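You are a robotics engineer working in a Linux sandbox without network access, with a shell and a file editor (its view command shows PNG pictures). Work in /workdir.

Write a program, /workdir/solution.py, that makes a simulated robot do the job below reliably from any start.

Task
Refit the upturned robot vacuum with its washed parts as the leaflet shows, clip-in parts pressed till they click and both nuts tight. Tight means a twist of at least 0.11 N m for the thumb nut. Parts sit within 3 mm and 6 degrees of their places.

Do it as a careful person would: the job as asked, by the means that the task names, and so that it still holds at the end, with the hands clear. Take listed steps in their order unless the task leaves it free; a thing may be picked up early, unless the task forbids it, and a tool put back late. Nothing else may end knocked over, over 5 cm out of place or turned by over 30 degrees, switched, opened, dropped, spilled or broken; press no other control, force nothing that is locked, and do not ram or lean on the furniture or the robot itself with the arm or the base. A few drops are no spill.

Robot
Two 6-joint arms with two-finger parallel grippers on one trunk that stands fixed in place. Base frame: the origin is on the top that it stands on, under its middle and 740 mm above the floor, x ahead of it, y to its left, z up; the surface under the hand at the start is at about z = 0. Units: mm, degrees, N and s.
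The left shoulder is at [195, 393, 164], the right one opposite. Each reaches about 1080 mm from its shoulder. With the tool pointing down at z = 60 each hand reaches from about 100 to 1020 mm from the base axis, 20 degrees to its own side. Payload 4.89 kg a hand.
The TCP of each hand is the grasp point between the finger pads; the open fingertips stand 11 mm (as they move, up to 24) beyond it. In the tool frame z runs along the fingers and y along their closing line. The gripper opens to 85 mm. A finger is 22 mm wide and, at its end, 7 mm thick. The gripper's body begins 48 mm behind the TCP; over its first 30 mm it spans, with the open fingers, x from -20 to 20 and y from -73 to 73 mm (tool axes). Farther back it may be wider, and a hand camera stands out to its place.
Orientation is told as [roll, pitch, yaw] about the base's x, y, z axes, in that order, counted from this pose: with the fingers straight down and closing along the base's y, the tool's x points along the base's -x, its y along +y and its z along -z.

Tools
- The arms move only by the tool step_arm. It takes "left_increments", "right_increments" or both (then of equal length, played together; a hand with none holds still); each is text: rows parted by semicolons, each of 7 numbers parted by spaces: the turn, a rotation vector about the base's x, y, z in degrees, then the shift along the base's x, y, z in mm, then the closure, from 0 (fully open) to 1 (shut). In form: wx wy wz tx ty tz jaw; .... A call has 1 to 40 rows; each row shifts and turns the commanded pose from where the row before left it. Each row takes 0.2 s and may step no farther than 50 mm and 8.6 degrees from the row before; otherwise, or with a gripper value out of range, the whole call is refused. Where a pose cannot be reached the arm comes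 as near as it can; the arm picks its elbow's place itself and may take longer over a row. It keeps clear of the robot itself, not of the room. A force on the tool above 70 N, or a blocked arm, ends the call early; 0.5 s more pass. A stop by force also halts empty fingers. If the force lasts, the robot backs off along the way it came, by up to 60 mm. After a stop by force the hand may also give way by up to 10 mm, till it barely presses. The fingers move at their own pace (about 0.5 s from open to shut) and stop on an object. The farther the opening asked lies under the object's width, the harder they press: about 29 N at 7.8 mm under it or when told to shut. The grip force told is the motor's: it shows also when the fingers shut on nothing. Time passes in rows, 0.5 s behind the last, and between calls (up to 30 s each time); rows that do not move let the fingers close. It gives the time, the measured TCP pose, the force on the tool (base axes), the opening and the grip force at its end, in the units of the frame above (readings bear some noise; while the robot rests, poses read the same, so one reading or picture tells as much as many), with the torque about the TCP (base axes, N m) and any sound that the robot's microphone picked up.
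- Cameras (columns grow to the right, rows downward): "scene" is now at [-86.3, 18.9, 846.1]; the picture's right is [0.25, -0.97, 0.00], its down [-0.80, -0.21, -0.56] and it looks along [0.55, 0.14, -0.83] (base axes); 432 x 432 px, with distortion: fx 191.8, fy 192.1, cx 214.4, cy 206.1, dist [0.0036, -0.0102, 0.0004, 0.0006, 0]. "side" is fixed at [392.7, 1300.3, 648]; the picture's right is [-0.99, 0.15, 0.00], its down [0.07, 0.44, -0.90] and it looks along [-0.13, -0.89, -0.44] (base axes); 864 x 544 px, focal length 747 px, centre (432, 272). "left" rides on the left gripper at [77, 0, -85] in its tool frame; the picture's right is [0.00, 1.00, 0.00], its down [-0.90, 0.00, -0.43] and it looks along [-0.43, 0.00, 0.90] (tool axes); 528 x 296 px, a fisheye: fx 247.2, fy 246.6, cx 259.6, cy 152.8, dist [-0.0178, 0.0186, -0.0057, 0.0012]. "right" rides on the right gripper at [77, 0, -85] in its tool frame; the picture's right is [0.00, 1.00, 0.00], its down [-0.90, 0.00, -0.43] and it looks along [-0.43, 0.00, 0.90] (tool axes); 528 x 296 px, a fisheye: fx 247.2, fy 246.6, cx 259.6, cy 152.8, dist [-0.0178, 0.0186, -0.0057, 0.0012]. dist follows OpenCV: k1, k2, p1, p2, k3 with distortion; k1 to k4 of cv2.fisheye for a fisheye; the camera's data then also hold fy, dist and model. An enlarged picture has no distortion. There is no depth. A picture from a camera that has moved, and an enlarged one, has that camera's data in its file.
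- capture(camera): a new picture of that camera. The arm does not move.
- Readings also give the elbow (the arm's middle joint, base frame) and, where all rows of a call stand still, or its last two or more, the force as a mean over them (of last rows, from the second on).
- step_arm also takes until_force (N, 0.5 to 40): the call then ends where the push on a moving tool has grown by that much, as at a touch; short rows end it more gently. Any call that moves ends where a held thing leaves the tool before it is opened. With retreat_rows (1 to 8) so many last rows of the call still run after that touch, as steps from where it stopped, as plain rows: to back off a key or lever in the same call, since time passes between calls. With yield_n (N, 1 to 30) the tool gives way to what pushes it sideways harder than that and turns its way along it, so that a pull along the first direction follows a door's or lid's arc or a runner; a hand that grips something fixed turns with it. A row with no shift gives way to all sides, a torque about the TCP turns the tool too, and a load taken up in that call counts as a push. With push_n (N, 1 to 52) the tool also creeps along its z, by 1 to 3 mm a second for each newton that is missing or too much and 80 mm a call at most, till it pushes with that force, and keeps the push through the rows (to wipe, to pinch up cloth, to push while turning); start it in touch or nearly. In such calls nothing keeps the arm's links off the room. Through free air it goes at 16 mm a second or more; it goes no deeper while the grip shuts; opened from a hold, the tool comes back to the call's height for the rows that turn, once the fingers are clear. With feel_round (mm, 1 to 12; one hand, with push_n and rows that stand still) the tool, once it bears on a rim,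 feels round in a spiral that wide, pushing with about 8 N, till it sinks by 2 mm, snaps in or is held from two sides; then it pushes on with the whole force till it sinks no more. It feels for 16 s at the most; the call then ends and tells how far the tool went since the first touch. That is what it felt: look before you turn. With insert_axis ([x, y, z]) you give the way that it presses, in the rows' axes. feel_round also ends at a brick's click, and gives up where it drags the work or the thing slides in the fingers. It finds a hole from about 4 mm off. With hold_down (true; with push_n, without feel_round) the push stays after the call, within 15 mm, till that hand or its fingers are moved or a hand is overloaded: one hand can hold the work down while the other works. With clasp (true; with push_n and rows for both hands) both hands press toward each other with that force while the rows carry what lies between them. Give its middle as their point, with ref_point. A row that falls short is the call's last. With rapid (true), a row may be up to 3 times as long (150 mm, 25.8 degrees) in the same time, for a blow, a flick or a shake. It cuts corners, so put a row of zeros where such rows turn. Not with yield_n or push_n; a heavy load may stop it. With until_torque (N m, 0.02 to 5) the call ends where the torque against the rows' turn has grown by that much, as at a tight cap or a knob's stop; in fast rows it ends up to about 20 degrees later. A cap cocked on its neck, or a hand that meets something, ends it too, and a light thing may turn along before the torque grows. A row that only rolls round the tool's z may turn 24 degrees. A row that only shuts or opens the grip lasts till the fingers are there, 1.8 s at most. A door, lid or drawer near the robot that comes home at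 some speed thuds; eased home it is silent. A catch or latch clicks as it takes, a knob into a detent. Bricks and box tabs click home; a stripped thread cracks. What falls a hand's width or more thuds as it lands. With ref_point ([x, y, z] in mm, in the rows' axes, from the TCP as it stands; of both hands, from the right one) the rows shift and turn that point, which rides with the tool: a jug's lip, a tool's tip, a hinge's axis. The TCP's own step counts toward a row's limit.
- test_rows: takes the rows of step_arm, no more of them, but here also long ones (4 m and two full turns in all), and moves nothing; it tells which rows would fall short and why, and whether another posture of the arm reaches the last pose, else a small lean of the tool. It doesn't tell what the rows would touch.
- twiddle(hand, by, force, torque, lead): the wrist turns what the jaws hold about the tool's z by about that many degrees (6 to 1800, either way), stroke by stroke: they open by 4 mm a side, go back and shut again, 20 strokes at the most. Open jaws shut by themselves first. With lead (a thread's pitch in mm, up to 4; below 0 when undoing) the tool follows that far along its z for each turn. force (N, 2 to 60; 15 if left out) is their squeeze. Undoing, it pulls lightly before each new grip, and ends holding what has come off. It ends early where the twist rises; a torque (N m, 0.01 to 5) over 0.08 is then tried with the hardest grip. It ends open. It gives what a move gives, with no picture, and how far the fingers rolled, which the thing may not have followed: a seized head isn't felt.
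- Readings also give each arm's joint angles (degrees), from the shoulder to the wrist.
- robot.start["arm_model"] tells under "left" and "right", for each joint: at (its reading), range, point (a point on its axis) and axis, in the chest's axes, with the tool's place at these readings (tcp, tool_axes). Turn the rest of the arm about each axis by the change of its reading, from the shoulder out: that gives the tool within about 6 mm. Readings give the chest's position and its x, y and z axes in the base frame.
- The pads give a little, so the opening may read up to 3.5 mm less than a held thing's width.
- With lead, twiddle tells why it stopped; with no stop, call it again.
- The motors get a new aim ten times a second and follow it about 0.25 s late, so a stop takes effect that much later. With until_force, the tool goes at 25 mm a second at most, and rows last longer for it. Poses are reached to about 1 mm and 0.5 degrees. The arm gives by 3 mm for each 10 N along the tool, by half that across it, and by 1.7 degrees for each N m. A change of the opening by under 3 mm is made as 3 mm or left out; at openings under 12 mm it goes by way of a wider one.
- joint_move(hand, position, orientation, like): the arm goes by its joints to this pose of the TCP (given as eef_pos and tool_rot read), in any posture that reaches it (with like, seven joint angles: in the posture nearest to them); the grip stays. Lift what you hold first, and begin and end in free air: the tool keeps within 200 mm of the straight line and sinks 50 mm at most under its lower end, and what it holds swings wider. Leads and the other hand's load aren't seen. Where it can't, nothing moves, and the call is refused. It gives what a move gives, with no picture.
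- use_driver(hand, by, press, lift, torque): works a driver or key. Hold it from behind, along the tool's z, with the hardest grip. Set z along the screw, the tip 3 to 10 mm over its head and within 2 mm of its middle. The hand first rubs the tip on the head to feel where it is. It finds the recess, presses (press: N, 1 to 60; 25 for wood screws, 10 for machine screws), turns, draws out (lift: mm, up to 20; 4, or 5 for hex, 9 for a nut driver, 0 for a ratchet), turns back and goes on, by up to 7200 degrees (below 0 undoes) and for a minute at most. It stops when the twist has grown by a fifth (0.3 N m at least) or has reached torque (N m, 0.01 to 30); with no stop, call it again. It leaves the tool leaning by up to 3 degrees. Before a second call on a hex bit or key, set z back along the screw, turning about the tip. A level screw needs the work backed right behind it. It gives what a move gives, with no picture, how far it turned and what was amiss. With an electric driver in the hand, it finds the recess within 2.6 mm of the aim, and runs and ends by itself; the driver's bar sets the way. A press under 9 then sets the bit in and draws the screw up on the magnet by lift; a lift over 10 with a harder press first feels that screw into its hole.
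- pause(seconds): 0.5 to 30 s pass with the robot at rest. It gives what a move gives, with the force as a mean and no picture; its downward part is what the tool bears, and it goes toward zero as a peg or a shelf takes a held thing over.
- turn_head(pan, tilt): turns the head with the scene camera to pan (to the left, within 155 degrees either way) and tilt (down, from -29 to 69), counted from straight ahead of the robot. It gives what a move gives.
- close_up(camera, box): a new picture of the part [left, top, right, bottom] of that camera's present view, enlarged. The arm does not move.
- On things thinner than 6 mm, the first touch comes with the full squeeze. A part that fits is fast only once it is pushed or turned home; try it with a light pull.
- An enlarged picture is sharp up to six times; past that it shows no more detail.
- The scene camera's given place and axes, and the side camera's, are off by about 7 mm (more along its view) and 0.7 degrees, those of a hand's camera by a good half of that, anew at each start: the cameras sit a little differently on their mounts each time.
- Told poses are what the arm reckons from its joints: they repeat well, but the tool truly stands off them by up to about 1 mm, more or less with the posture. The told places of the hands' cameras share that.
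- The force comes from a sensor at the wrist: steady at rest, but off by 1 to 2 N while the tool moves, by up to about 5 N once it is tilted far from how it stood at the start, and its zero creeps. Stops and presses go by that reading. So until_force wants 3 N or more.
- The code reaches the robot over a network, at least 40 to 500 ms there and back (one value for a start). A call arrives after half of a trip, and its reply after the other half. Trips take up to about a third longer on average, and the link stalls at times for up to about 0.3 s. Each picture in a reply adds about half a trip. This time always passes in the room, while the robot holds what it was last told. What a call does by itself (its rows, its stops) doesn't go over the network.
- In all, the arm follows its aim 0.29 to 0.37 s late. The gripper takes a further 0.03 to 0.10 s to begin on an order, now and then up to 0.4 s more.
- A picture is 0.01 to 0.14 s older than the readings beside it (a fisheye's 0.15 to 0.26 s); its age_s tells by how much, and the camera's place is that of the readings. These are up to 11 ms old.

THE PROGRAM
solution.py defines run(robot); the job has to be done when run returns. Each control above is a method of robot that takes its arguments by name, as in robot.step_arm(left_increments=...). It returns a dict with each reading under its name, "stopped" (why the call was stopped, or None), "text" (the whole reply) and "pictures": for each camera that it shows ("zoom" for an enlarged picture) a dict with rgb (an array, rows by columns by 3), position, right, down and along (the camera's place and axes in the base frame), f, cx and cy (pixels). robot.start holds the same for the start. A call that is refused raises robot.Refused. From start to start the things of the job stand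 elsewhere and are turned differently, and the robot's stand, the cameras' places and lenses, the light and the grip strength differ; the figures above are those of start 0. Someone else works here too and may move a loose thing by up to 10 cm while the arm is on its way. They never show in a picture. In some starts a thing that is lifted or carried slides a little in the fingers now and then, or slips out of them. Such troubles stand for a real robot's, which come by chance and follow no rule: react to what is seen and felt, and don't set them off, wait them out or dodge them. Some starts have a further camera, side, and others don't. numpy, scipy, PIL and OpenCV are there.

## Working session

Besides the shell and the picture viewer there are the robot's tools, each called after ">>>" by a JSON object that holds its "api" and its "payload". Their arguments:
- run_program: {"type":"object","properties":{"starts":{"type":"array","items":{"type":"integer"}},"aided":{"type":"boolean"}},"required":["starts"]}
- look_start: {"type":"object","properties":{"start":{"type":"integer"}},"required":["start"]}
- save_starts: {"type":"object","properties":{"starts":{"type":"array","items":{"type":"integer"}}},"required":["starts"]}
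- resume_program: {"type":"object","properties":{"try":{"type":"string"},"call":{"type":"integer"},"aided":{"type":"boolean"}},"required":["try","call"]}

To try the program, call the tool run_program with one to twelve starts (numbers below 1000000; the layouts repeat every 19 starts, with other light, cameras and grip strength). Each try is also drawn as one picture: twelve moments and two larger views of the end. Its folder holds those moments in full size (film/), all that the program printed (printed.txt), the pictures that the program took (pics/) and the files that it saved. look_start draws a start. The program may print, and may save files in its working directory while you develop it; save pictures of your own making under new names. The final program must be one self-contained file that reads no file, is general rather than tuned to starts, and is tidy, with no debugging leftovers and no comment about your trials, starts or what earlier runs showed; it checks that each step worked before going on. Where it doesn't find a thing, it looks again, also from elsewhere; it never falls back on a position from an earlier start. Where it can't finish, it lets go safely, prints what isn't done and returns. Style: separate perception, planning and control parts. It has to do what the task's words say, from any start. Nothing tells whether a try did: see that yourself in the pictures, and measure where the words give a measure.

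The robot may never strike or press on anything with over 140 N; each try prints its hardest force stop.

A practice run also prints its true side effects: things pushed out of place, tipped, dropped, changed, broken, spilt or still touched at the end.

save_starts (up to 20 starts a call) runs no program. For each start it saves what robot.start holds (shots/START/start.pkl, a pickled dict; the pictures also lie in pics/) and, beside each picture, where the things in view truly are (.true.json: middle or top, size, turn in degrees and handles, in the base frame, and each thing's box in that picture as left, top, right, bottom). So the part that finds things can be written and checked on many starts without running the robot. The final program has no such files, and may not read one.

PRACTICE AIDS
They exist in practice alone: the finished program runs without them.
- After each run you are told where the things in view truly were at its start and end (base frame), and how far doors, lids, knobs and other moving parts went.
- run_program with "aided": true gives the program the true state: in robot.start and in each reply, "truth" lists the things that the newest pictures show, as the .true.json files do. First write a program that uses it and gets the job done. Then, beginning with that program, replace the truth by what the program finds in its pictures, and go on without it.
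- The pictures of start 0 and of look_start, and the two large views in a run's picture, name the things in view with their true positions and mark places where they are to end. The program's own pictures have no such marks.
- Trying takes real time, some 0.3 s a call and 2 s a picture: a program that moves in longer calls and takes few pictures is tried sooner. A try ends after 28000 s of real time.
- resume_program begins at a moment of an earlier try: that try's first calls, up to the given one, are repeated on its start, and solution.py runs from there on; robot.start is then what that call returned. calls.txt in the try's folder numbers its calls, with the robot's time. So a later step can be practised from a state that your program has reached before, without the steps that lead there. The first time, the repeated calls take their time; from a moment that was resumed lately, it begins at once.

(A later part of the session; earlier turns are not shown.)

```bash
cd /workdir; ls; wc -l src/*; cat src/60_job.py
```

```text
body.py
build.py
core.py
dbg.py
dev.py
ed.py
ex1.py
ex10.py
ex11.py
ex12.py
ex2.py
ex3.py
ex4.py
ex5.py
ex6.py
ex7.py
ex8.py
ex9.py
fitall.py
fitkind.py
fitparts.py
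fitstud.py
fitvac.py
fitvac2.py
floors.py
geo.py
hooks.py
lib0.py
mkresume.py
mont.py
mount0.pkl
pics
resume.py
rimfit.py
run1.py
run_drop.py
runs
shots
solution.py
src
src_v1
src_v2
src_v3
start0
stats.py
steps.py
t_bias.py
t_brush.py
t_cal.py
t_held.py
t_moves.py
t_search.py
t_stray.py
t_zone.py
tab.py
tab2.py
vac.pkl
vac2.pkl
  228 src/10_geometry.py
  211 src/20_models.py
  290 src/30_perception.py
  163 src/40_planning.py
  218 src/50_control.py
  201 src/55_scout.py
  352 src/60_job.py
 1663 total
# ======================================================================================
# The job
# ======================================================================================

TOUCH, PRESS = 6, 38        # forces to feel for a seat and to press a clip home
TIGHT, PITCH = 0.16, 1.25   # a thumb nut's twist in N m, and its thread
NUDGES = ((0, 0), (0, 0), (0, 0.8), (0, -0.8), (0.8, 0), (-0.8, 0),     # of one aim at a seat after another
          (0.9, 0.9), (-0.9, -0.9), (0.9, -0.9), (-0.9, 0.9))
ATTEMPTS = 6


class Job:
    def __init__(self, robot):
        self.troubles = (Setback, robot.Refused)
        self.crew = Crew(robot)
        self.scout = Scout(self.crew)
        self.turn_to_next()

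    def turn_to_next(self):
        self.home = None        # where the present part lay on its tray
        self.leads = []         # where to look for it first
        self.failed = []        # the tool's poses in grips on it that failed
        self.resting = None     # its seat, while it may be in its guide
        self.clicks = 0         # heard before it went in
        self.scout.wary = False

    @property
    def hand(self):
        return self.crew.active

    @property
    def load(self):
        return self.hand.load

    def call(self, side):
        hand = self.crew.call(side)
        if hand.mount is None:
            self.scout.calibrate()
        return hand

    # ---- taking

    def reach_for(self, kind, pose):
        """The easiest grasp of the part that the hand reaches."""
        for grasp in grip_choices(kind, pose, self.failed):
            tool = grasp.tool
            way = self.hand.route(backed(tool, LOOKOUT)) + [tool, raised(tool, CLEAR - pose[2, 3])]
            if self.hand.can_go(way, grasp.touch.width + 10):
                return grasp
        return None

    def drag_closer(self, kind, pose):
        """Draws a flat part out from beside the left arm's foot till it can be gripped."""
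        hand = self.hand
        pose = max(symmetries(kind, pose), key=lambda p: p[:2, 0] @ (p[:2, 3] - FEET["left"]))
        distance = next((d for d in (25, 40, 58) if self.reach_for(kind, pose @ shift(d - 6))), 62)
        pull = shift(*distance * pose[:3, 0])
        for tool in dragging_choices(kind, pose):
            if hand.can_go(hand.route(raised(tool, 50)) + [raised(tool, -3), pull @ tool], 14):
                hand.opening = 14
                hand.travel(raised(tool, 50))
                if hand.feel([(raised(tool, 8), 5), (raised(tool, -6), 1)], 3):
                    hand.play([raised(hand.aim, -2.5)] * 2)
                    hand.slide(pull @ hand.aim)
                hand.rise(50, 15)
                return pull @ pose
        return pose

    def plan_take(self, kind, pose):
        for side in sides_by_ease(pose[:3, 3]):
            self.call(side)
            grasp = self.reach_for(kind, pose)
            if not grasp and kind is COVER and side == "right":
                grasp = self.reach_for(kind, self.drag_closer(kind, pose))
            if grasp:
                return grasp
        raise Setback(f"no hand reaches the {kind.name}")

    def grip(self, kind, grasp):
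        """Goes down round the part, shuts the fingers and lifts it a little, if they hold it."""
        hand, tool, width = self.hand, grasp.tool, grasp.touch.width
        hand.opening = width + 10
        hand.feel([(backed(tool, 55), 5), (backed(tool, 6), 5), (tool, 3), (tool, 1)], 5)
        if self.height_over(tool) < 3.5:
            hand.spread(width - (14 if kind.soft else 9))
            if hand.gripping and -(16 if kind.soft else 3) < hand.width - width < 2.5:
                hand.load = self.scout.check_grip(kind, grasp)
            if hand.load and not hand.feel([(backed(tool, 20), 5)], 12):
                return
            hand.load = None
            hand.spread(width + 10)
        self.failed.append(tool)
        hand.go(backed(hand.aim, LOOKOUT - self.height_over(tool)), stride=15)

    def approach(self, kind, pose):
        """Looks at the part from over its grip. If it lies as was thought, grips it; else returns how it lies."""
        grasp = self.plan_take(kind, pose)
        hand, width = self.hand, grasp.touch.width
        hand.opening = max(width + 12, 60)
        hand.travel(backed(grasp.tool, LOOKOUT))
        fit = self.scout.spot(kind, grasp.part)
        if fit is None:
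            return None
        planned = grasp.part
        grasp.part = turned_like(kind, level(fit.pose) if tilt(fit.pose) < 4 else fit.pose, planned)
        if np.abs(difference(planned, grasp.part)).max() < 15:
            if self.home is None:
                self.home = shift(*planned[:2, 3], TRAY) @ spin(Z, heading(planned)) if tilt(planned) > 4 else grasp.part
            if hand.can_go([backed(grasp.tool, 55), grasp.tool], width + 10):
                self.grip(kind, grasp)
        return grasp.part

    def is_fit_to_place(self, load):
        """A part that had fallen over is first stood up, unless it cannot stand."""
        from_above = excess_lean(invert(load.held)) >= 0
        return load.touch is load.kind.grip or (from_above and not load.kind.stands)

    def take(self, kind):
        pose = None
        for _ in range(10):
            if pose is None:
                pose = self.leads.pop(0) if self.leads else self.scout.rough_place(kind)
            failures = len(self.failed)
            pose = self.approach(kind, pose)
            if self.load and not self.is_fit_to_place(self.load):
                self.put_back()
                pose = None
            if self.load:
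                return
            if len(self.failed) > failures and len(self.failed) % 3 == 0:
                break
        raise Setback(f"the {kind.name} could not be gripped")

    # ---- placing

    def reach_with_load(self, goals):
        """The first of these poses of the load that the hand reaches."""
        load = self.load
        for goal in goals:
            way = self.hand.route(hovering(load.kind, goal, load.held)) + [goal @ invert(load.held)]
            if self.hand.can_go(way):
                return goal
        return None

    def line_up(self, seat):
        """Carries the load over its seat and looks at both. Returns the pose that it is to end in."""
        hand, load, scout = self.hand, self.load, self.scout
        for _ in range(3):
            goal = self.reach_with_load(seat_choices(load.kind, scout.vacuum @ shift(*seat), load.held))
            if goal is None:
                raise Setback(f"the {hand.side} hand does not reach the seat of the {load.kind.name}")
            on_vacuum = invert(scout.vacuum) @ goal
            hand.travel(hovering(load.kind, goal, load.held))
            if scout.check_load(load).support < 0.55:
                raise Setback(f"the {load.kind.name} does not show in the fingers")
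            if scout.anchor(seat, load).support > 0.55:
                return scout.vacuum @ on_vacuum
            scout.find_vacuum()
        raise Setback("the vacuum does not show below the hand")

    def height_over(self, tool):
        return self.hand.pose[2, 3] - tool[2, 3]

    def lower(self, goal):
        """Lowers the load into its seat, as far as the fingers can go. Tells whether it is in its guide."""
        hand, kind = self.hand, self.load.kind
        tool, depth = goal @ invert(self.load.held), kind.entry - goal[2, 3]
        above = raised(tool, depth + 6)
        if hand.feel([(above, 5), (above, 1), (above, 1)], TOUCH):
            return False
        hand.trim(0.4, 0.4)
        short = kind.floor + 0.7 - lowest_tip(tool, hand.width)
        end = short if short > 1 else -4
        legs = [(max(depth - 5, end), 1.5), (max(min(4, depth - 5), end), 3), (end, 1.5)]
        hand.feel([(raised(tool, height), stride) for height, stride in legs], 3.5 if kind.soft else TOUCH)
        if kind is NUT and self.height_over(tool) > kind.guided:
            hand.feel_round()
        if kind.clips and kind is not GUARD and short <= 1 and self.height_over(tool) < kind.guided:
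            hand.press(PRESS, self.height_over(tool) + 2)
        return hand.clicks > self.clicks or self.height_over(tool) < kind.guided

    def put_in(self, seat):
        hand, load = self.hand, self.load
        for nudge in NUDGES:
            self.resting, self.clicks = self.line_up(seat), hand.clicks
            if self.lower(shift(*nudge) @ self.resting):
                return
            self.resting = None
            hand.rise(15)
            if load.has_shifted:
                break
        raise Setback(f"the {load.kind.name} does not go in")

    def let_go(self, touch):
        self.hand.load = None
        self.hand.spread(touch.width + 6)
        self.hand.rise(30)

    def put_back(self):
        """Stands the load on its tray again, to be gripped afresh."""
        hand, load = self.hand, self.load
        self.scout.check_load(load)
        for goal in (tipped(load.shape, goal, load.held) for goal in seat_choices(load.kind, self.home, load.held)):
            if self.load and self.reach_with_load([goal]) is not None:
                tool = goal @ invert(load.held)
                hand.travel(hovering(load.kind, goal, load.held))
                hand.feel([(raised(tool, 70), 5), (raised(tool, 12), 5), (raised(tool, -6), 1.5)], 3.5)
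                if self.height_over(tool) < 15:
                    self.let_go(load.touch)
                    self.leads = [self.home]
                hand.retreat()

    # ---- making fast

    def hover_over(self, kind, touch, pose, height):
        """Brings the fingertips to that height over their place on a part. Returns the tool's pose there."""
        hand = self.hand
        for tool in (grasp.tool for grasp in tool_choices(kind, touch, pose)):
            if hand.can_go(hand.route(raised(tool, height)) + [tool], touch.width):
                hand.opening = touch.width
                hand.travel(raised(tool, height))
                return tool
        raise Setback(f"the {hand.side} hand does not reach the seat of the {kind.name}")

    def push_home(self, kind, force):
        """Pushes on a part in its guide with the fingertips. Returns how high it then stands over its seat."""
        hand = self.hand
        tool = self.hover_over(kind, kind.push, self.resting, max(kind.guided + 10, 25))
        hand.feel([(raised(tool, 8), 4), (raised(tool, -6), 1.5)], min(force, TOUCH))
        if force > TOUCH and -4 < self.height_over(tool) < kind.guided + 3:
            hand.press(force, self.height_over(tool) + 4)
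        height = self.height_over(tool)
        hand.rise(30)
        return height

    def tighten(self):
        """Screws down the nut that stands on its stud."""
        hand = self.hand
        if not self.load:
            height = self.push_home(NUT, TOUCH)
            if not -3 < height < NUT.guided + 1:
                self.resting = None
                raise Setback("the thumb nut is not on its stud")
            tool = self.hover_over(NUT, Touch(NUT.grip.tip, 0, 33), raised(self.resting, height), 30)
            hand.feel([(tool, 3)], TOUCH)
        hand.load, stopped = None, None
        for _ in range(6):
            if not stopped and lowest_tip(hand.pose, NUT.grip.width) > self.resting[2, 3] - 1:
                stopped = hand.twiddle(TIGHT, PITCH)
        self.let_go(NUT.grip)
        if "torque" not in (stopped or "") or abs(self.push_home(NUT, TOUCH)) > 2.5:
            raise Setback("the thumb nut is not tight")

    def press_in(self, kind):
        """Presses a clip-in part till it clicks."""
        for force in (PRESS, 40, 40):
            if self.hand.clicks == self.clicks:
                self.push_home(kind, force)
        if self.hand.clicks == self.clicks:
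            self.resting = None
            raise Setback(f"the {kind.name} does not click")

    def settle(self, kind):
        """Makes sure by touch and by sight that a part which only lies in its seat is home."""
        height = self.push_home(kind, 3.5 if kind.soft else TOUCH)
        if height > 2:
            height = self.push_home(kind, 20)
        self.hand.opening = 70
        self.hand.rise(30, 35)
        fit = self.scout.check_seat(kind, self.resting)
        felt = height < 2.5 and (fit.colour > 0.3 if kind.soft else height > -2.5)      # fingertips sink into foam
        if not felt or fit.support < 0.4 or np.abs(difference(self.resting, fit.pose)).max() > 3:
            self.resting, self.leads = None, [fit.pose] if fit.support > 0.6 else []
            raise Setback(f"the {kind.name} is not in its seat")

    def secure(self, kind):
        if kind is NUT:
            return self.tighten()
        if self.load:
            self.let_go(self.load.touch)
        return self.press_in(kind) if kind.clips else self.settle(kind)

    # ---- the whole

    def recover(self):
        """Lifts the hand clear after a setback, and frees it of its load."""
        hand, scout = self.hand, self.scout
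        scout.wary = True
        if self.load and not hand.gripping:
            over_vacuum = np.linalg.norm(hand.pose[:2, 3] - scout.vacuum[:2, 3]) < 150
            below = shift(*hand.pose[:2, 3], TOP if over_vacuum else TRAY) @ spin(Z, heading(self.home))
            hand.load, self.resting, self.leads, scout.overviews = None, None, [self.home, below], {}
        if not self.load:
            hand.spread(hand.width + 8)
        hand.retreat()
        if self.load:
            self.resting = None
            self.put_back()

    def persist(self, step, *arguments):
        trouble = None
        for _ in range(ATTEMPTS):
            try:
                if trouble:
                    self.recover()
                return step(*arguments)
            except self.troubles as setback:
                trouble = setback
        raise Setback(trouble)

    def begin(self):
        self.scout.survey("left")
        self.crew.call("right")
        self.scout.survey("right")
        self.scout.find_vacuum()
        self.call("right")

    def fit(self, kind, seat):
        """Takes up the work on a part from where it stands."""
        if self.resting is None:
            if not self.load:
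                self.take(kind)
            self.put_in(seat)
        self.secure(kind)
        self.scout.fitted.append((kind, seat))
        self.turn_to_next()

    def withdraw(self):
        """Sets down what is still held, and takes the hand clear."""
        hand = self.hand
        if self.load:
            hand.feel([(raised(hand.aim, self.load.hang - hand.aim[2, 3] - 5), 4)], 3.5)
            self.let_go(self.load.touch)
        hand.retreat()
        hand.travel(Crew.READY[hand.side])


def run(robot):
    job = Job(robot)
    try:
        job.persist(job.begin)
        for kind, seat in LEAFLET:
            job.persist(job.fit, kind, seat)
    except Setback as trouble:
        undone = ", ".join(kind.name for kind, _ in LEAFLET[len(job.scout.fitted):])
        print(f"Stopped because {trouble}. Not fitted: {undone}.")
    try:
        if job.load:
            job.persist(job.recover)
        job.persist(job.withdraw)
    except Setback as trouble:
        print(f"The hands are not clear: {trouble}.")
```

```bash
cd /workdir; cat src/50_control.py src/55_scout.py
```

```text
# ======================================================================================
# Control
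# ======================================================================================

WIDEST = 85.0


class Setback(Exception):
    """Something did not go as planned; the step may be tried again."""


class Hand:
    """One arm with its gripper and its camera."""

    def __init__(self, robot, side):
        self.robot, self.side, self.reply = robot, side, robot.start
        self.aim, self.opening = self.pose, WIDEST      # what the arm and the fingers were last told
        self.middle_yaw = 45 if side == "right" else -45
        self.model, self.chest = robot.start["arm_model"][side], robot.start["chest position"]
        self.lens = robot.start["pictures"][side]
        self.socket = invert(self.pose) @ camera_pose(self.lens)
        self.mount = None           # the camera's error on its socket, once measured
        self.load, self.clicks = None, 0

    def reading(self, name):
        return self.reply[f"{self.side}_{name}"]

    @property
    def pose(self):
        roll, pitch, yaw = self.reading("tool_rot")
        return shift(*self.reading("eef_pos")) @ spin(Z, yaw) @ spin(Y, pitch) @ spin(X, roll) @ DOWN

    @property
    def width(self):
        return self.reading("grip_width")

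    @property
    def gripping(self):
        return self.reading("grip_force") > 1.5 and self.width > 2.5

    @property
    def hang(self):
        """How far the load reaches below the TCP. Empty fingers allow for a part astray on the vacuum."""
        return self.load.hang if self.load else 55.0

    @property
    def pinch(self):
        """The tool's frame, moved out to where the fingertips hold a part."""
        return self.pose @ shift(z=fingertip(self.width) - 5)

    def _way(self, corners, stride, swing):
        poses = [self.aim]
        for corner in corners:
            poses += straight(poses[-1], corner, stride, swing, self.middle_yaw)
        return poses[1:]

    def _rows(self, poses, opening):
        aim, rows, closure = self.aim, [], np.clip(1 - opening / WIDEST, 0, 1)
        for pose in poses:
            step = np.round(difference(aim, pose), 1)
            aim = stepped(aim, step)
            rows.append(" ".join(f"{v:.1f}" for v in (*step[3:], *step[:3])) + f" {closure:.3f}")
        return {f"{self.side}_increments": "; ".join(rows)}, aim

    def _hear(self, reply):
        self.reply = reply
        self.clicks += any(sound in reply.get("heard", "") for sound in ("snap", "click"))
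        stopped = reply["stopped"] or ("out of reach" if "hand out of reach" in reply["text"] else None)
        if stopped:
            self.aim = self.pose
        return stopped

    def play(self, poses, **options):
        """Goes through the poses, one in each row. Returns why it was stopped, if it was."""
        false_alarms = 0
        while poses:
            rows, aim = self._rows(poses[:40], self.opening)
            reply = self.robot.step_arm(**rows, **options)
            self.aim = aim
            stopped = self._hear(reply)
            if self.load and not self.gripping:
                raise Setback(f"the {self.load.kind.name} slipped out of the fingers")
            if not stopped:
                poses = poses[40:]
            elif "left the tool" in stopped and false_alarms < 5:
                false_alarms += 1
                row = min(int(re.search(r"row (\d+)", stopped + " row 1").group(1)), len(poses) - 1)
                poses = self._way([poses[row]], 10, 4) + poses[row + 1:]
            else:
                return stopped
        return None

    def can_go(self, corners, opening=None):
        rows, _ = self._rows(self._way(corners, 1000, 45), self.opening if opening is None else opening)
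        return "fall short" not in self.robot.test_rows(**rows)["text"]

    def go(self, *corners, stride=35):
        """Moves through free air and comes to rest."""
        way = self._way(corners, stride, 8)
        stopped = self.play(way + way[-1:] * 2)
        if stopped or np.linalg.norm(self.reading("wrist_force")) > 15:
            raise Setback(f"the {self.side} hand was stopped on its way")
        if np.abs(difference(self.pose, corners[-1])).max() > 12:
            raise Setback(f"the {self.side} hand fell short of its goal")
        self.trim(0.8, 0.4)

    def trim(self, distance, angle):
        """Takes out what the tool stands off its aim by more than this."""
        goal = self.aim
        for _ in range(2):
            error = difference(self.aim, self.pose)
            error *= np.abs(error) > np.repeat([distance, angle], 3)
            if error.any():
                self.aim = stepped(self.aim, error)
                self.play(self._way([goal], 10, 4) + [goal])

    def rise(self, height, stride=8):
        self.go(raised(self.aim, height), stride=stride)

    def retreat(self):
        """Rises to the travelling height from wherever the tool has come to stand."""
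        for _ in range(3):
            self.aim = self.pose
            gap = CLEAR + self.hang - self.aim[2, 3]
            if gap > 2:
                way = self._way([raised(self.aim, gap)], 12, 8)
                self.play(way + way[-1:] * 2)
        self.aim = self.pose

    def slide(self, goal):
        """Moves slowly, in touch with something."""
        self.play(self._way([goal], 5, 8))

    def route(self, goal):
        return over_and_down(self.aim, goal, self.hang)

    def travel(self, goal):
        self.go(*self.route(goal))

    def feel(self, legs, force):
        """Moves on by legs of (goal, stride) till the push has grown by the force. Tells whether it did."""
        poses = [self.aim]
        for goal, stride in legs:
            poses += straight(poses[-1], goal, stride, 3, self.middle_yaw)
        stopped = self.play(poses[1:], until_force=force)
        if stopped:
            here = self.pose[:3, 3]
            nearest = min(poses, key=lambda pose: np.linalg.norm(pose[:3, 3] - here))
            along = unit(poses[-1][:3, 3] - poses[0][:3, 3])
            self.aim = shift(*along * ((here - nearest[:3, 3]) @ along)) @ nearest
        return stopped is not None

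    def press(self, force, way):
        """Presses straight down, over this way and the arm's give at the most."""
        return self.feel([(raised(self.aim, -way - 0.5 * force), 1)], force)

    def feel_round(self):
        """Circles on a rim, pressing lightly, till what is held sinks in."""
        self.play([self.aim] * 2, push_n=8, feel_round=2.5, insert_axis=[0, 0, -1])
        self.aim = self.pose

    def twiddle(self, torque, lead):
        """Screws on what lies between the fingers, for a while. Returns why it was stopped, if it was."""
        stopped = self._hear(self.robot.twiddle(hand=self.side, by=1800, force=15, torque=torque, lead=lead))
        self.aim, self.opening = self.pose, self.width
        return stopped

    def spread(self, opening):
        self.opening = opening
        self.play([self.aim] * 2)

    def swing(self, joints):
        """Goes to a posture along a straight line of joint angles."""
        now = np.array(self.reading("joint angles"))
        poses = [tool_by_joints(self.model, self.chest, now + t * (joints - now)) for t in np.linspace(0, 1, 31)]
        offset = difference(poses[0], self.aim)
        self.play(self._way([stepped(pose, offset) for pose in poses[1:]], 45, 8))
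        self.aim = self.pose

    def gaze(self, point, distance, yaw, lean):
        """The tool's pose from which the camera sees the point clear of the fingers."""
        tool = tool_pose(ORIGIN, yaw, lean)
        return shift(*(point - carry(tool @ self.socket, distance * unit(Z - 0.12 * Y)))) @ tool

    def look(self, point, span):
        """An enlarged picture of what lies within the span round the point."""
        x, y, z = carry(invert(self.pose @ self.socket), point)
        distance, lens = np.linalg.norm([x, y, z]), self.lens
        middle = (lens["cx"], lens["cy"]) + lens["f"] * np.arctan2(np.hypot(x, y), z) * unit(np.array([x, y]))
        half = max(44, lens["f"] * np.arctan2(span, distance))
        limit = np.array(lens["rgb"].shape[1::-1]) - 1
        box = np.r_[np.clip(middle - half, 0, limit - 88), np.clip(middle + half, 88, limit)]
        picture = self.robot.close_up(camera=self.side, box=[int(v) for v in box])["pictures"]["zoom"]
        mount = np.zeros(6) if self.mount is None else self.mount
        return View(picture, mount, distance, [(hand_shape(self.width), self.pose)])


class Crew:
    """Both hands. One works at a time while the other is folded away over the trunk."""

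    READY = {"left": tool_pose((400, 450, 330)), "right": tool_pose((400, -450, 330))}
    READY_JOINTS = np.array([-28, -25, 0, 112, 87, 90, -28])
    AWAY_JOINTS = np.array([75, -45, 0, 90, 45, 90, 0])

    def __init__(self, robot):
        self.hands = {side: Hand(robot, side) for side in ("left", "right")}
        self.active, self.away = self.hands["left"], None

    def call(self, side):
        """The hand of that side, with the other one out of its way."""
        hand, other = self.hands[side], self.active
        if hand is not other:
            other.travel(self.READY[other.side])
            other.swing(self.AWAY_JOINTS)
            if hand is self.away:
                hand.swing(self.READY_JOINTS)
            self.active, self.away = hand, other
        return hand
# ======================================================================================
# Looking round: where to take pictures, and what they have shown so far
# ======================================================================================

MIDDLE = np.array([340, 70, 0])     # of the bench before the robot
ZONES = {"left": np.array([350, 380, TRAY]), "right": np.array([350, -250, TRAY])}      # either side of it
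OUTLOOKS = ((55 * X, 370), (-60 * X, 270), (130 * X, 270))      # over a zone: where to look, and from how far


@dataclass
class Load:
    """A part in the fingers. Its poses are given in the tool's frame."""
    kind: Kind
    touch: Touch
    shape: Shape
    gripped: np.ndarray     # as the fingers shut
    support: float          # how well it showed then
    held: np.ndarray        # when last seen
    hang: float             # how far it reaches below the TCP

    @property
    def has_shifted(self):
        return np.abs(difference(self.gripped, self.held)).max() > 2.5


class Scout:
    def __init__(self, crew):
        self.crew = crew
        self.vacuum, self.fitted = None, []
        self.overviews, self.visited = {}, []
        self.wary = False       # whether the present part may have fallen over

    @property
    def hand(self):
        return self.crew.active

    @property
    def body(self):
        """The vacuum's shape with what has been fitted so far."""
        shape = vacuum_shape()
        for kind, seat in self.fitted:
            shape.add(kind.shape, np.array(seat), TOP + 0.5, 0.3)
        return shape

    def overlook(self, point, distance, span, postures=((0, 20), (0, 0), (90, 0), (-90, 0), (90, -15), (45, 0))):
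        """A picture of the point from the first of the yaws and leans that the hand reaches."""
        for yaw, lean in postures:
            pose = self.hand.gaze(point, distance, yaw, lean)
            farther = shift(*15 * unit(pose[:3, 3] - (*FEET[self.hand.side], 0))) @ pose
            if self.hand.can_go(self.hand.route(pose) + [farther]):
                self.hand.travel(pose)
                return self.hand.look(point, span)
        return None

    # ---- the vacuum

    def find_vacuum(self):
        for distance, offset in ((330, 0 * Y), (380, 60 * Y + 6 * Z), (380, -60 * Y - 6 * Z)):
            view = self.overlook(MIDDLE + offset + TOP * Z, distance, 320)
            fits = search(view, self.body, 360, MIDDLE + offset, 160, 1) if view else []
            if fits and fits[0].support > 0.5:
                self.vacuum = raised(level(fits[0].pose), -fits[0].pose[2, 3])
                return fits[0]
        raise Setback("the vacuum is not to be seen")

    def calibrate(self):
        """Measures how the hand's camera sits, by looking at the vacuum from all round."""
        body, views, poses = self.body, [], []
        for yaw, lean, distance in ((-80, 0, 190), (-60, 25, 240), (0, 25, 170), (60, 25, 240), (80, 0, 190)):
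            view = self.overlook(carry(self.vacuum, TOP * Z), distance, 130, [(yaw, lean)])
            fits = [refine(view, body, rough.pose, np.array([20, 20, 20, 1, 1, 5]))
                    for height in (range(-12, 13, 4) if view else ())
                    for rough in search(view, body, 0, np.r_[self.vacuum[:2, 3], height], 25, 1, heading(self.vacuum))]
            fit = max(fits, key=lambda fit: fit.support, default=NOTHING)
            if fit.support > 0.65:
                views.append(view)
                poses.append(fit.pose)
        if len(views) >= 3:
            mount, vacuum, strays = calibrate(views, poses, body)
            if strays < 1.5:
                self.hand.mount, self.vacuum = mount, vacuum
                return
        self.find_vacuum()
        raise Setback(f"the {self.hand.side} camera's views of the vacuum disagree")

    def anchor(self, seat, load=None):
        """Finds the vacuum anew in a picture of a seat below the hand."""
        view = self.hand.look(carry(self.vacuum, np.array([*seat[:2], TOP + 25])), 115)
        if load:
            view.blockers.append((load.shape, self.hand.pose @ load.held))
        fit = refine(view, self.body, self.vacuum, np.array([20, 20, 0.5, 0.05, 0.05, 5]))
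        if fit.support > 0.55:
            self.vacuum = level(fit.pose)
        return fit

    # ---- loose parts

    def survey(self, side, outlook=OUTLOOKS[0]):
        point, distance = ZONES[side] + outlook[0], outlook[1]
        self.hand.opening = WIDEST
        view = self.overlook(point, distance, 0.86 * distance)
        if view is None:
            self.crew.call(side).opening = WIDEST
            view = self.overlook(point, distance, 0.86 * distance)
        if view:
            self.overviews[side] = view
            self.visited = [(kind, point) for kind, point in self.visited if np.abs(point - ZONES[side]).max() > 240]

    def is_loose(self, kind, fit):
        """Whether it lies on the vacuum unfitted, or else clear of it and of the leaflet that stands behind it."""
        place = kind.shape.footing(fit.pose)
        x, y, z = place - self.vacuum[:3, 3]
        fitted = any(other is kind and np.linalg.norm(carry(self.vacuum, np.array(seat)) - place) < 25
                     for other, seat in self.fitted)
        return (np.hypot(x, y) > 160) == (z < 20) and (x < 180 or abs(y) > 230) and not fitted

    def remembered(self, kind):
        """The best fit of the part in the overviews that has not been visited yet."""
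        fits = [fit for side, view in self.overviews.items()
                for fit in search(view, kind.shape, kind.period, ZONES[side], 200) if self.is_loose(kind, fit)
                and not any(k is kind and np.linalg.norm(point - fit.pose[:3, 3]) < 20 for k, point in self.visited)]
        return max(fits, key=lambda fit: fit.quality, default=NOTHING)

    def rough_place(self, kind):
        fit = self.remembered(kind)
        for outlook in OUTLOOKS:
            for side in ZONES:
                if fit.quality < 0.48:
                    self.survey(side, outlook)
                    fit = max(fit, self.remembered(kind), key=lambda fit: fit.quality)
        if fit.quality < 0.3:
            raise Setback(f"the {kind.name} is not to be seen")
        return fit.pose

    def identify(self, view, kind, centre, reach):
        """The likeliest fit of the part in a close view. Lying on its side, it has to show better than upright."""
        def best(fits):
            fits = [fit for fit in fits if fit.support > 0.68 and fit.quality > 0.45 and self.is_loose(kind, fit)]
            return max(fits, key=lambda fit: fit.merit, default=None)

        fit = best(search(view, kind.shape, kind.period, centre, reach))
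        if self.wary and (fit is None or fit.support < 0.93):
            fits = [other for fallen in kind.falls
                    for other in search(view, kind.shape, 360, centre, max(reach, 40), 3, fallen=fallen)]
            fit = best([other for other in fits if tilt(other.pose) > 4] + ([fit] if fit else []))
        return fit

    def spot(self, kind, pose):
        """Looks for the part where it is expected, then in all that the camera sees from here."""
        self.visited.append((kind, pose[:3, 3]))
        centre = kind.shape.footing(pose)
        centre[2] = TRAY if centre[2] < 20 else centre[2]
        for span, reach in ((kind.shape.radius + (60 if self.wary else 40), 25), (220, 130)):
            fit = self.identify(self.hand.look(centre + 15 * Z, span), kind, centre, reach)
            if fit:
                return fit
        if self.wary:
            return None
        self.wary = True
        return self.spot(kind, pose)

    # ---- parts in the fingers

    def look_at_fingers(self, kind, pose):
        return self.hand.look(carry(pose, kind.grip.tip[2] / 2 * Z), kind.shape.radius + 18)

    def check_grip(self, kind, grasp):
        """The load, if the part shows between the shut fingers much as expected; a fallen one may be hidden."""
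        hand = self.hand
        expected, shape = centred(hand.pose, grasp), kind.squeezed(grasp.touch, hand.width)
        spreads = np.array([2, 2, 0.4, 0.1, 0.1, 1]) if tilt(grasp.part) < 1 else np.full(6, 2.0)
        fit = refine(self.look_at_fingers(kind, expected), shape, expected, spreads, reaches=FINE)
        if fit.support < 0.55:
            if grasp.touch is kind.grip:
                return None
            fit = Fit(expected, 0.7, 0)
        held = invert(hand.pose) @ fit.pose
        return Load(kind, grasp.touch, shape, held, fit.support, held, hand.pose[2, 3] - shape.footing(expected)[2])

    def check_load(self, load):
        """Compares the part in the fingers with how it looked at first, and notes where it has slid to."""
        tool, pinch = self.hand.pose, self.hand.pinch
        expected = tool @ load.gripped
        view = self.look_at_fingers(load.kind, expected)
        fit = fit_slid(view, load.shape, expected, pinch)
        if fit.support < load.support - 0.12:
            fit = max(fit, fit_swung(view, load.shape, expected, pinch),
                      key=lambda other: other.support + 0.1 * (other is fit))
        change = difference(expected, fit.pose)
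        load.held = invert(tool) @ stepped(expected, change / 2 if np.abs(change).max() < 1.0 else change)
        return fit

    def check_seat(self, kind, pose):
        """Fits the part near this pose on the vacuum. A brush may have swivelled on its stud."""
        view = self.hand.look(pose[:3, 3] * [1, 1, 0] + TOP * Z, kind.shape.radius + 35)
        sunk = kind.floor - 10 if kind.floor < LEDGE else TOP + 0.5
        shape = Shape().add(kind.shape, np.zeros(3), sunk - pose[2, 3], 1.0)
        shape.spots = kind.shape.spots
        fits = [refine(view, shape, pose @ spin(Z, turn), np.array([1.5, 1.5, 0.3, 0.3, 0.3, 3]), reaches=FINE)
                for turn in (range(-60, 60, 5) if kind is BRUSH else (0,))]
        return max(fits, key=lambda fit: fit.quality)
```

```bash
cd /workdir; cat src/40_planning.py src/20_models.py
```

```text
# ======================================================================================
# Planning
# ======================================================================================

DOWN = spin(Y, 180)     # the tool with its fingers straight down, closing along y
CLEAR = 112.0           # fingers and parts travel with their lowest point this high
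LOOKOUT = 72.0          # a part is looked at from this high over its grip
LEANS = (-25, 40)       # how far the tool may lean, close over a tray
FEET = {"left": np.array([60, 420]), "right": np.array([60, -420])}     # where the arms stand


def tool_pose(position, yaw=0.0, lean=0.0):
    """A lean tips the wrist away from the camera's side."""
    return shift(*position) @ spin(Z, yaw) @ spin(Y, lean) @ DOWN


def tool_yaw(pose):
    return np.degrees(np.arctan2(-pose[0, 1], pose[1, 1]))


def excess_lean(pose):
    lean = np.degrees(np.arctan2(pose[2, 0], -pose[2, 2]))
    return lean - np.clip(lean, *LEANS)


def backed(tool, distance):
    """The tool drawn up, square to its closing line."""
    return shift(*distance * unit(Z - tool[2, 1] * tool[:3, 1])) @ tool


@dataclass
class Grasp:
    touch: Touch
    part: np.ndarray
    hold: np.ndarray    # the tool's pose in the part's frame

    @property
    def tool(self):
        return self.part @ self.hold


def touching(touch, turn=0.0, lean=0.0):
    """The tool's pose, in a part's frame, that puts the fingertips at their place."""
    corner = 11 * abs(np.sin(np.radians(lean)))
    return tool_pose(touch.tip + corner * Z, touch.turn + turn, lean) @ shift(z=-fingertip(touch.width))


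def symmetries(kind, pose):
    """The poses in which the part looks as it does in this one."""
    return [pose @ spin(Z, turn) for turn in np.arange(0, 360, kind.period or 30)]


def awkwardness(tool):
    """Grows with the tool's lean and as the camera swings away from the robot's side."""
    lean = np.degrees(np.arccos(np.clip(-tool[2, 2], -1, 1)))
    return lean + 0.05 * abs(tool_yaw(tool)) + 10 * (abs(tool_yaw(tool)) > 110)


def tool_choices(kind, touch, pose):
    """Ways to put the fingertips at their place on a part, the easiest first."""
    grasps = [Grasp(touch, part, touching(touch, flip, lean))
              for part in symmetries(kind, pose) for flip in (0, 180) for lean in kind.leans]
    distinct = {tuple(np.round(grasp.tool, 2).ravel()): grasp for grasp in grasps}
    return sorted(distinct.values(), key=lambda grasp: awkwardness(grasp.tool))


def clamping_choices(kind, pose):
    """Grasps that close along the line round which a part fell, and come as much from its top as they can."""
    touch = min(kind.clamps, key=lambda touch: abs((pose @ spin(Z, touch.turn))[2, 1]))
    squares = [tool_pose(touch.tip, touch.turn + flip) for flip in (0, 180)]
    return [Grasp(touch, pose, square @ spin(Y, -excess_lean(pose @ square)) @ shift(z=6 - fingertip(touch.width)))
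            for square in squares]


def grip_choices(kind, pose, failed):
    """Grasps of a loose part, the easiest first; those like the tool's failed poses come later."""
    def cost(grasp):
        likeness = [(invert(tool) @ grasp.tool).diagonal()[:2] for tool in failed
                    if np.linalg.norm(tool[:3, 3] - grasp.tool[:3, 3]) < 30]
        return awkwardness(grasp.tool) + sum(30 * (x > 0.99) + 20 * y ** 2 for x, y in likeness)

    fallen = kind.clamps and tilt(pose) > 20
    return sorted(clamping_choices(kind, pose) if fallen else tool_choices(kind, kind.grip, pose), key=cost)


def seat_choices(kind, seat, held):
    """Poses of a held part at its seat, the easiest first; held is its pose in the tool's frame."""
    if kind.period:
        choices = symmetries(kind, seat)
    else:
        choices = [seat @ spin(Z, turn - tool_yaw(invert(held))) for turn in kind.turns]
    return sorted(choices, key=lambda pose: awkwardness(pose @ invert(held)))


def tipped(shape, goal, held):
    """The goal tipped as far as spares the tool too great a lean. Let go, the part drops back onto its foot."""
    tool = goal @ invert(held)
    return shift(*shape.footing(goal)) @ shape.resting(tool @ spin(Y, -excess_lean(tool)) @ held)


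def dragging_choices(kind, pose):
    """Tool poses that put the fingertips on top of a flat part, the easiest first."""
    point = carry(pose, np.array([8, 0, kind.push.tip[2]]))
    return [touching(Touch(point + offset * Y, yaw, 14), 0, lean)
            for offset in (0, -15) for lean in (15, 30) for yaw in (-45, -30, -60, 0)]


def turned_like(kind, pose, other):
    """Of the poses in which the part looks the same, the one turned most like the other pose."""
    gap = heading(invert(pose) @ other)
    return pose @ spin(Z, gap - wrap(gap, kind.period) if kind.period else gap)


def centred(tool, grasp):
    """Where a part ends up when fingers shut on it: in their middle and square to them."""
    slack = (invert(tool) @ grasp.tool)[:3, 3]
    return tool @ shift(slack[0], 0, slack[2]) @ invert(grasp.hold)


def hovering(kind, goal, held):
    """The tool's pose from which the camera sees a held part and its seat."""
    tool = goal @ invert(held)
    return shift(*20 * unit(-tool[:3, 0] * [1, 1, 0])) @ raised(tool, max(CLEAR, kind.entry + 40) - goal[2, 3])


def lowest_tip(tool, opening):
    return carry(tool, np.array(grid((-11, 11), (0,), fingertip(opening))))[:, 2].min()


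def sides_by_ease(point):
    """Both sides; the right one comes first unless only the left hand gets there upright."""
    upright = {side: 255 < np.linalg.norm(point[:2] - foot) < 870 for side, foot in FEET.items()}
    return ("left", "right") if upright["left"] and not upright["right"] else ("right", "left")


def straight(start, goal, stride, swing, middle_yaw):
    """Poses on the way to the goal; the tool's yaw stays within half a turn of the middle yaw."""
    yaws = [middle_yaw + wrap(tool_yaw(pose) - middle_yaw) for pose in (start, goal)]
    first, last = (stepped(pose, np.r_[0, 0, 0, 0, 0, -yaw]) for pose, yaw in zip((start, goal), yaws))
    change = difference(first, last)
    turn = np.hypot(yaws[1] - yaws[0], np.linalg.norm(change[3:]))
    count = int(np.ceil(max(np.linalg.norm(change[:3]) / stride, turn / swing, 1)))
    return [stepped(stepped(first, t * change), np.r_[0, 0, 0, 0, 0, yaws[0] + t * (yaws[1] - yaws[0])])
            for t in np.arange(1, count + 1) / count]


def over_and_down(start, goal, hang):
    """Corners of a way that crosses above everything; hang is how far things reach below the TCP."""
    height = CLEAR + hang
    if np.linalg.norm(goal[:2, 3] - start[:2, 3]) < 8 and np.abs(difference(start, goal)[3:]).max() < 8:
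        return [goal]
    up, over = (raised(pose, max(0.0, height - pose[2, 3])) for pose in (start, goal))
    return [pose for pose, low in ((up, start), (over, goal)) if low[2, 3] < height] + [goal]


def tool_by_joints(model, chest, joints):
    """The tool's pose for these joint angles."""
    pose = np.eye(4)
    for angle, at, point, axis in zip(joints, model["at"], model["point"], model["axis"]):
        pose = pose @ shift(*point) @ spin(np.array(axis), angle - at) @ invert(shift(*point))
    tool = shift(*model["tcp"])
    tool[:3, :3] = Rotation.from_matrix(np.array(model["tool_axes"]).T).as_matrix()
    return shift(*chest) @ pose @ tool
# ======================================================================================
# The vacuum, its parts and the leaflet's order
# ======================================================================================

TRAY, TOP, LEDGE = 4.3, 66.0, 62.0      # heights of a tray's floor, the vacuum's underside and its ledges
ORIGIN = (0, 0, 0)

# Colours as logarithms against the grey of the bench: brightness, red over green, blue over green.
DARK, WHITE, PALE = (-0.9, 0.0, 0.08), (0.15, 0.07, 0.0), (0.25, 0.05, -0.05)
BLUE, NAVY, SLATE = (-0.1, -0.12, 0.4), (-0.45, -0.5, 0.42), (-0.3, -0.1, 0.1)
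GREEN, TEAL, YELLOW = (-0.4, -0.7, -0.55), (-0.6, -0.9, -0.05), (-0.35, 0.12, -1.2)
ORANGE, RED = (-0.35, 0.6, -0.8), (-0.65, 1.2, -0.3)


def grid(xs, ys, z):
    return [(x, y, z) for x in xs for y in ys]


def wreath(radius, z, count=8):
    angles = np.linspace(0, 2 * np.pi, count, endpoint=False)
    return np.c_[radius * np.cos(angles), radius * np.sin(angles), np.full(count, z)]


def vacuum_shape():
    shape = Shape().circle(TOP * Z, Z, 151.9, weight=0.4)
    shape.rim(-94, 0, TOP, 55.4, 115.4).rim(-94, 0, LEDGE, 45.4, 105.4)
    shape.rim(78, 0, TOP, 49.4, 85.4).rim(78, 0, LEDGE, 37.4, 71.4)
    shape.rim(0, 0, TOP, 93.4, 153.4).rim(127, 0, TOP, 11, 11)
    for k in (1, -1):
        shape.rim(21 * k, 0, LEDGE, 30.2, 129.4).rim(0, 112 * k, TOP, 77.4, 35.4)
        shape.rim(-79, 97 * k, TOP, 11, 11).rim(122.2, 35 * k, TOP + 0.3, 11.7, 18)
        shape.drum((89, 89 * k, 0), Z, 4, TOP, 91, (0.4, 0))
    return shape


def battery_shape():
    shape = Shape().box(0, 0, 36, 70, 0, 35.5).box(0, 0, 6, 28, 34.5, 48, foot=0)
    return shape.paint(BLUE, grid((-12, 12), (-28, -20, 20, 28), 35.5))


def cover_shape():
    return Shape().box(0, 0, 48, 84, 0, 16).paint(DARK, grid((-18, 0, 18), (-35, 0, 35), 16))


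def roller_shape(colour):
    shape = Shape().drum((0, 0, 14.2), Y, 14.15, -58, 58, (0.7, 0.7)).drum((0, 0, 14.2), Y, 7.7, -64, 64, (0.7, 0.7))
    return shape.paint(colour, grid((-5, 5), (-46, -23, 0, 23, 46), 26))


def guard_shape():
    shape = Shape()
    for k in (1, -1):
        shape.box(42 * k, 0, 8, 152, 0, 13.5).box(0, 72 * k, 92, 8, 0, 13.5)
    return shape.paint(TEAL, grid((-42, 42), (-55, -20, 20, 55), 13.5) + grid((-25, 25), (-72, 72), 13.5))


def drive_shape():
    shape = Shape().box(0, 0, 76, 34, 0, 27.3)
    shape.drum((0, 0, 25.2), Y, 26.3, -7, 7, (0.3, 0.3), 0.3).drum((0, 0, 25.2), Y, 16, -9.1, 9.1, (1, 1), 0)
    return shape.paint(DARK, grid((-32, 32), (-12, 0, 12), 27.3) + [(0, 0, 51)])


def cup_shape():
    shape = Shape().box(0, 0, 44, 104, 0, 36.8).rim(0, 0, 36.8, 38.4, 98.4)
    shape.box(0, 0, 38, 6, 35.4, 53.6, foot=0)
    return shape.paint(SLATE, grid((-10, 10), (-40, -20, 20, 40), 36.8))


def filter_shape(colour, size=(36, 44)):
    return Shape().box(0, 0, *size, 0, 48.5).paint(colour, grid((-12, 0, 12), (-19.5, 19.5), 48.5))


def lid_shape():
    return Shape().box(0, 0, 54, 114, 0, 19.5).paint(RED, grid((-22, 22), (-48, -16, 16, 48), 19.5))


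def castor_shape():
    shape = Shape().drum(ORIGIN, Z, 14, 16.2, 27, (0.7, 0.7)).ball((0, 0, 29.2), 10.8)
    return shape.paint(WHITE, wreath(4, 39.6)).paint(DARK, wreath(12.7, 27))


def brush_shape():
    shape = Shape().drum(ORIGIN, Z, 13, 0, 14.5).circle(14.5 * Z, Z, 4.7, out=-1)
    for angle in (0, 120, 240):
        arm = spin(Z, angle)
        for k in (1, -1):
            shape.line(*carry(arm, np.array([[22, 2 * k, 3], [36, 4 * k, 3]])), Z, Z, weight=0.5)
        shape.paint(DARK, carry(arm, np.array([[28, 0, 3], [33, 0, 3]])))
    return shape.paint(ORANGE, wreath(9, 14.5))


def nut_shape():
    shape = Shape().drum(ORIGIN, Z, 12.55, 0, 12, (0.7, 1)).circle(12 * Z, Z, 4.4, out=-1, weight=0.7)
    return shape.paint(DARK, np.vstack([wreath(8, 12), wreath(1, 12, 3)]))


def disc_shape():
    shape = Shape().drum(ORIGIN, Z, 26, 17.25, 25.25, (0.7, 1)).drum(ORIGIN, Z, 9, 25.25, 31.7, (0.3, 0.3), 0.3)
    return shape.paint(WHITE, wreath(20, 25.25))


def pad_shape():
    shape = Shape().drum(ORIGIN, Z, 27, 4, 8.5, (1, 1)).drum(ORIGIN, Z, 24, 0, 11.6, (0, 0.3), 0)
    return shape.circle(11.6 * Z, Z, 9.8, out=-1).paint(NAVY, wreath(18, 12))


def hand_shape(opening):
    """The fingers, in the tool's frame."""
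    shape, half, tip = Shape(), opening / 2, fingertip(opening)
    for k in (1, -1):
        shape.block((-11, k * half, tip - 38), (11, k * (half + 7), tip))
        shape.block((-11, k * (half + 5), tip - 38), (11, k * (half + 14), tip - 9))
        shape.block((-14, k * (half + 5), -50), (14, k * (half + 26), tip - 30))
        shape.block((-20, 0, -80), (20, k * 73, tip - 52))
    return shape


def fingertip(opening):
    """How far the fingertips stand beyond the TCP."""
    return np.interp(opening, (0, 10, 25, 40, 55, 70, 85), (24.1, 24.3, 23.8, 22.7, 20.1, 16.5, 11.0))


@dataclass(frozen=True)
class Touch:
    """Where the fingertips go on a part."""
    tip: tuple          # in the part's frame
    turn: float         # of the closing line, from the part's y
    width: float        # between the pads


@dataclass(frozen=True, eq=False)
class Kind:
    name: str
    shape: Shape
    period: float           # the turn that brings the part onto itself; 0 if it is round
    grip: Touch
    push: Touch             # to press it home after letting go
    guided: float           # within this height over its seat the part is in its guide
    entry: float = TOP      # height of its foot when it meets its guide
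    floor: float = TOP      # the fingertips stay above this
    clips: bool = False
    soft: bool = False
    leans: tuple = (0, 15, 30)
    turns: tuple = (0, 90, -90)     # of a round part's grip at its seat
    clamps: tuple = ()              # grips on it once it has fallen over
    stands: bool = True             # by itself, on a flat top

    def squeezed(self, touch, width):
        """Its shape between pads that stand this far apart."""
        return filter_shape(YELLOW, (width, 44) if touch.turn else (36, width)) if self.soft else self.shape

    @property
    def falls(self):
        """Turns by which it may lean on something or lie on its side."""
        most = dict.fromkeys((0, 90) if self.period else (0,), 30) | {touch.turn: 165 for touch in self.clamps}
        return [spin(X if turn else Y, angle) for turn in most for angle in range(15, most[turn] + 1, 15)]


BATTERY = Kind("battery pack", battery_shape(), 180, Touch((0, 0, 37), 90, 6), Touch((0, 0, 35.5), 90, 14),
               guided=28, floor=55, clamps=(Touch((0, 0, 20), 0, 70),))
COVER = Kind("battery cover", cover_shape(), 180, Touch((0, 0, 5), 90, 48), Touch((0, 0, 16), 0, 20),
             guided=4.5, clips=True)
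GREEN_ROLLER, ORANGE_ROLLER = (
    Kind(name, roller_shape(colour), 180, Touch((0, 0, 9), 90, 28), Touch((0, 0, 28.3), 0, 30),
         guided=6.4, entry=LEDGE, floor=LEDGE)
    for name, colour in (("green roller", GREEN), ("orange roller", ORANGE)))
GUARD = Kind("roller guard", guard_shape(), 180, Touch((0, 72, 4), 0, 8), Touch((0, 0, 13.5), 90, 77),
             guided=2.5, clips=True)
DRIVE = Kind("drive module", drive_shape(), 180, Touch((0, 0, 28.8), 0, 18), Touch((0, 0, 27.3), 0, 22),
             guided=22, clips=True, clamps=(Touch((0, 0, 17), 90, 76),))
CUP = Kind("dust cup", cup_shape(), 180, Touch((0, 0, 38.3), 0, 6), Touch((0, 0, 53.6), 0, 0),
           guided=28, floor=55, clamps=(Touch((0, 0, 51), 0, 6),))
PLEATED, FOAM = (
    Kind(name, filter_shape(colour), 180, Touch((0, 0, 29), 90, 36), Touch((0, 0, 48.5), 0, 8),
         guided=24, entry=77.5, soft=soft, clamps=(Touch((0, 0, 26), 90, 36), Touch((0, 0, 26), 0, 44)))
    for name, colour, soft in (("pleated filter", PALE, False), ("foam filter", YELLOW, True)))
LID = Kind("dust lid", lid_shape(), 180, Touch((0, 0, 5), 90, 54), Touch((0, 0, 19.5), 90, 32),
           guided=6, clips=True)
CASTOR = Kind("castor", castor_shape(), 0, Touch((0, 0, 18.4), 0, 28), Touch((0, 0, 40), 0, 0),
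              guided=10, clips=True, leans=(0,), clamps=(Touch((0, 0, 24), 0, 28),), stands=False)
BRUSH = Kind("side brush", brush_shape(), 120, Touch((0, 0, 6.5), 0, 26), Touch((0, 0, 14.5), 0, 12),
             guided=18, entry=92, leans=(0,))
NUT = Kind("thumb nut", nut_shape(), 0, Touch((0, 0, 2.5), 0, 25), Touch((0, 0, 12), 0, 10),
           guided=10, entry=92, leans=(0,), clamps=(Touch((0, 0, 9), 0, 25),))
DISC = Kind("mop disc", disc_shape(), 0, Touch((0, 0, 26.3), 0, 18), Touch((0, 0, 25.25), 0, 24),
            guided=10, clips=True, leans=(0,), clamps=(Touch((0, 0, 25.5), 0, 52),), stands=False)
PAD = Kind("mop pad", pad_shape(), 0, Touch((0, 0, 2), 0, 54), Touch((0, 0, 11.6), 90, 28),
           guided=3, entry=82, leans=(0,), turns=(90, -90))

LEAFLET = (     # each part with its seat in the vacuum's frame
    (BATTERY, (78, 0, 24)),
    (COVER, (78, 0, LEDGE)),
    (GREEN_ROLLER, (-21, 0, 48.5)),
    (ORANGE_ROLLER, (21, 0, 48.5)),
    (GUARD, (0, 0, LEDGE)),
    (DRIVE, (0, -112, 39.4)),
    (DRIVE, (0, 112, 39.4)),
    (CUP, (-94, 0, 24)),
    (PLEATED, (-94, -26, 27)),
    (FOAM, (-94, 26, 27)),
    (LID, (-94, 0, LEDGE)),
    (CASTOR, (127, 0, 49.6)),
    (BRUSH, (89, -89, TOP)),
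    (BRUSH, (89, 89, TOP)),
    (NUT, (89, -89, 80.5)),
    (NUT, (89, 89, 80.5)),
    (DISC, (-79, -97, 48.75)),
    (DISC, (-79, 97, 48.75)),
    (PAD, (-79, -97, 74)),
    (PAD, (-79, 97, 74)),
)
```

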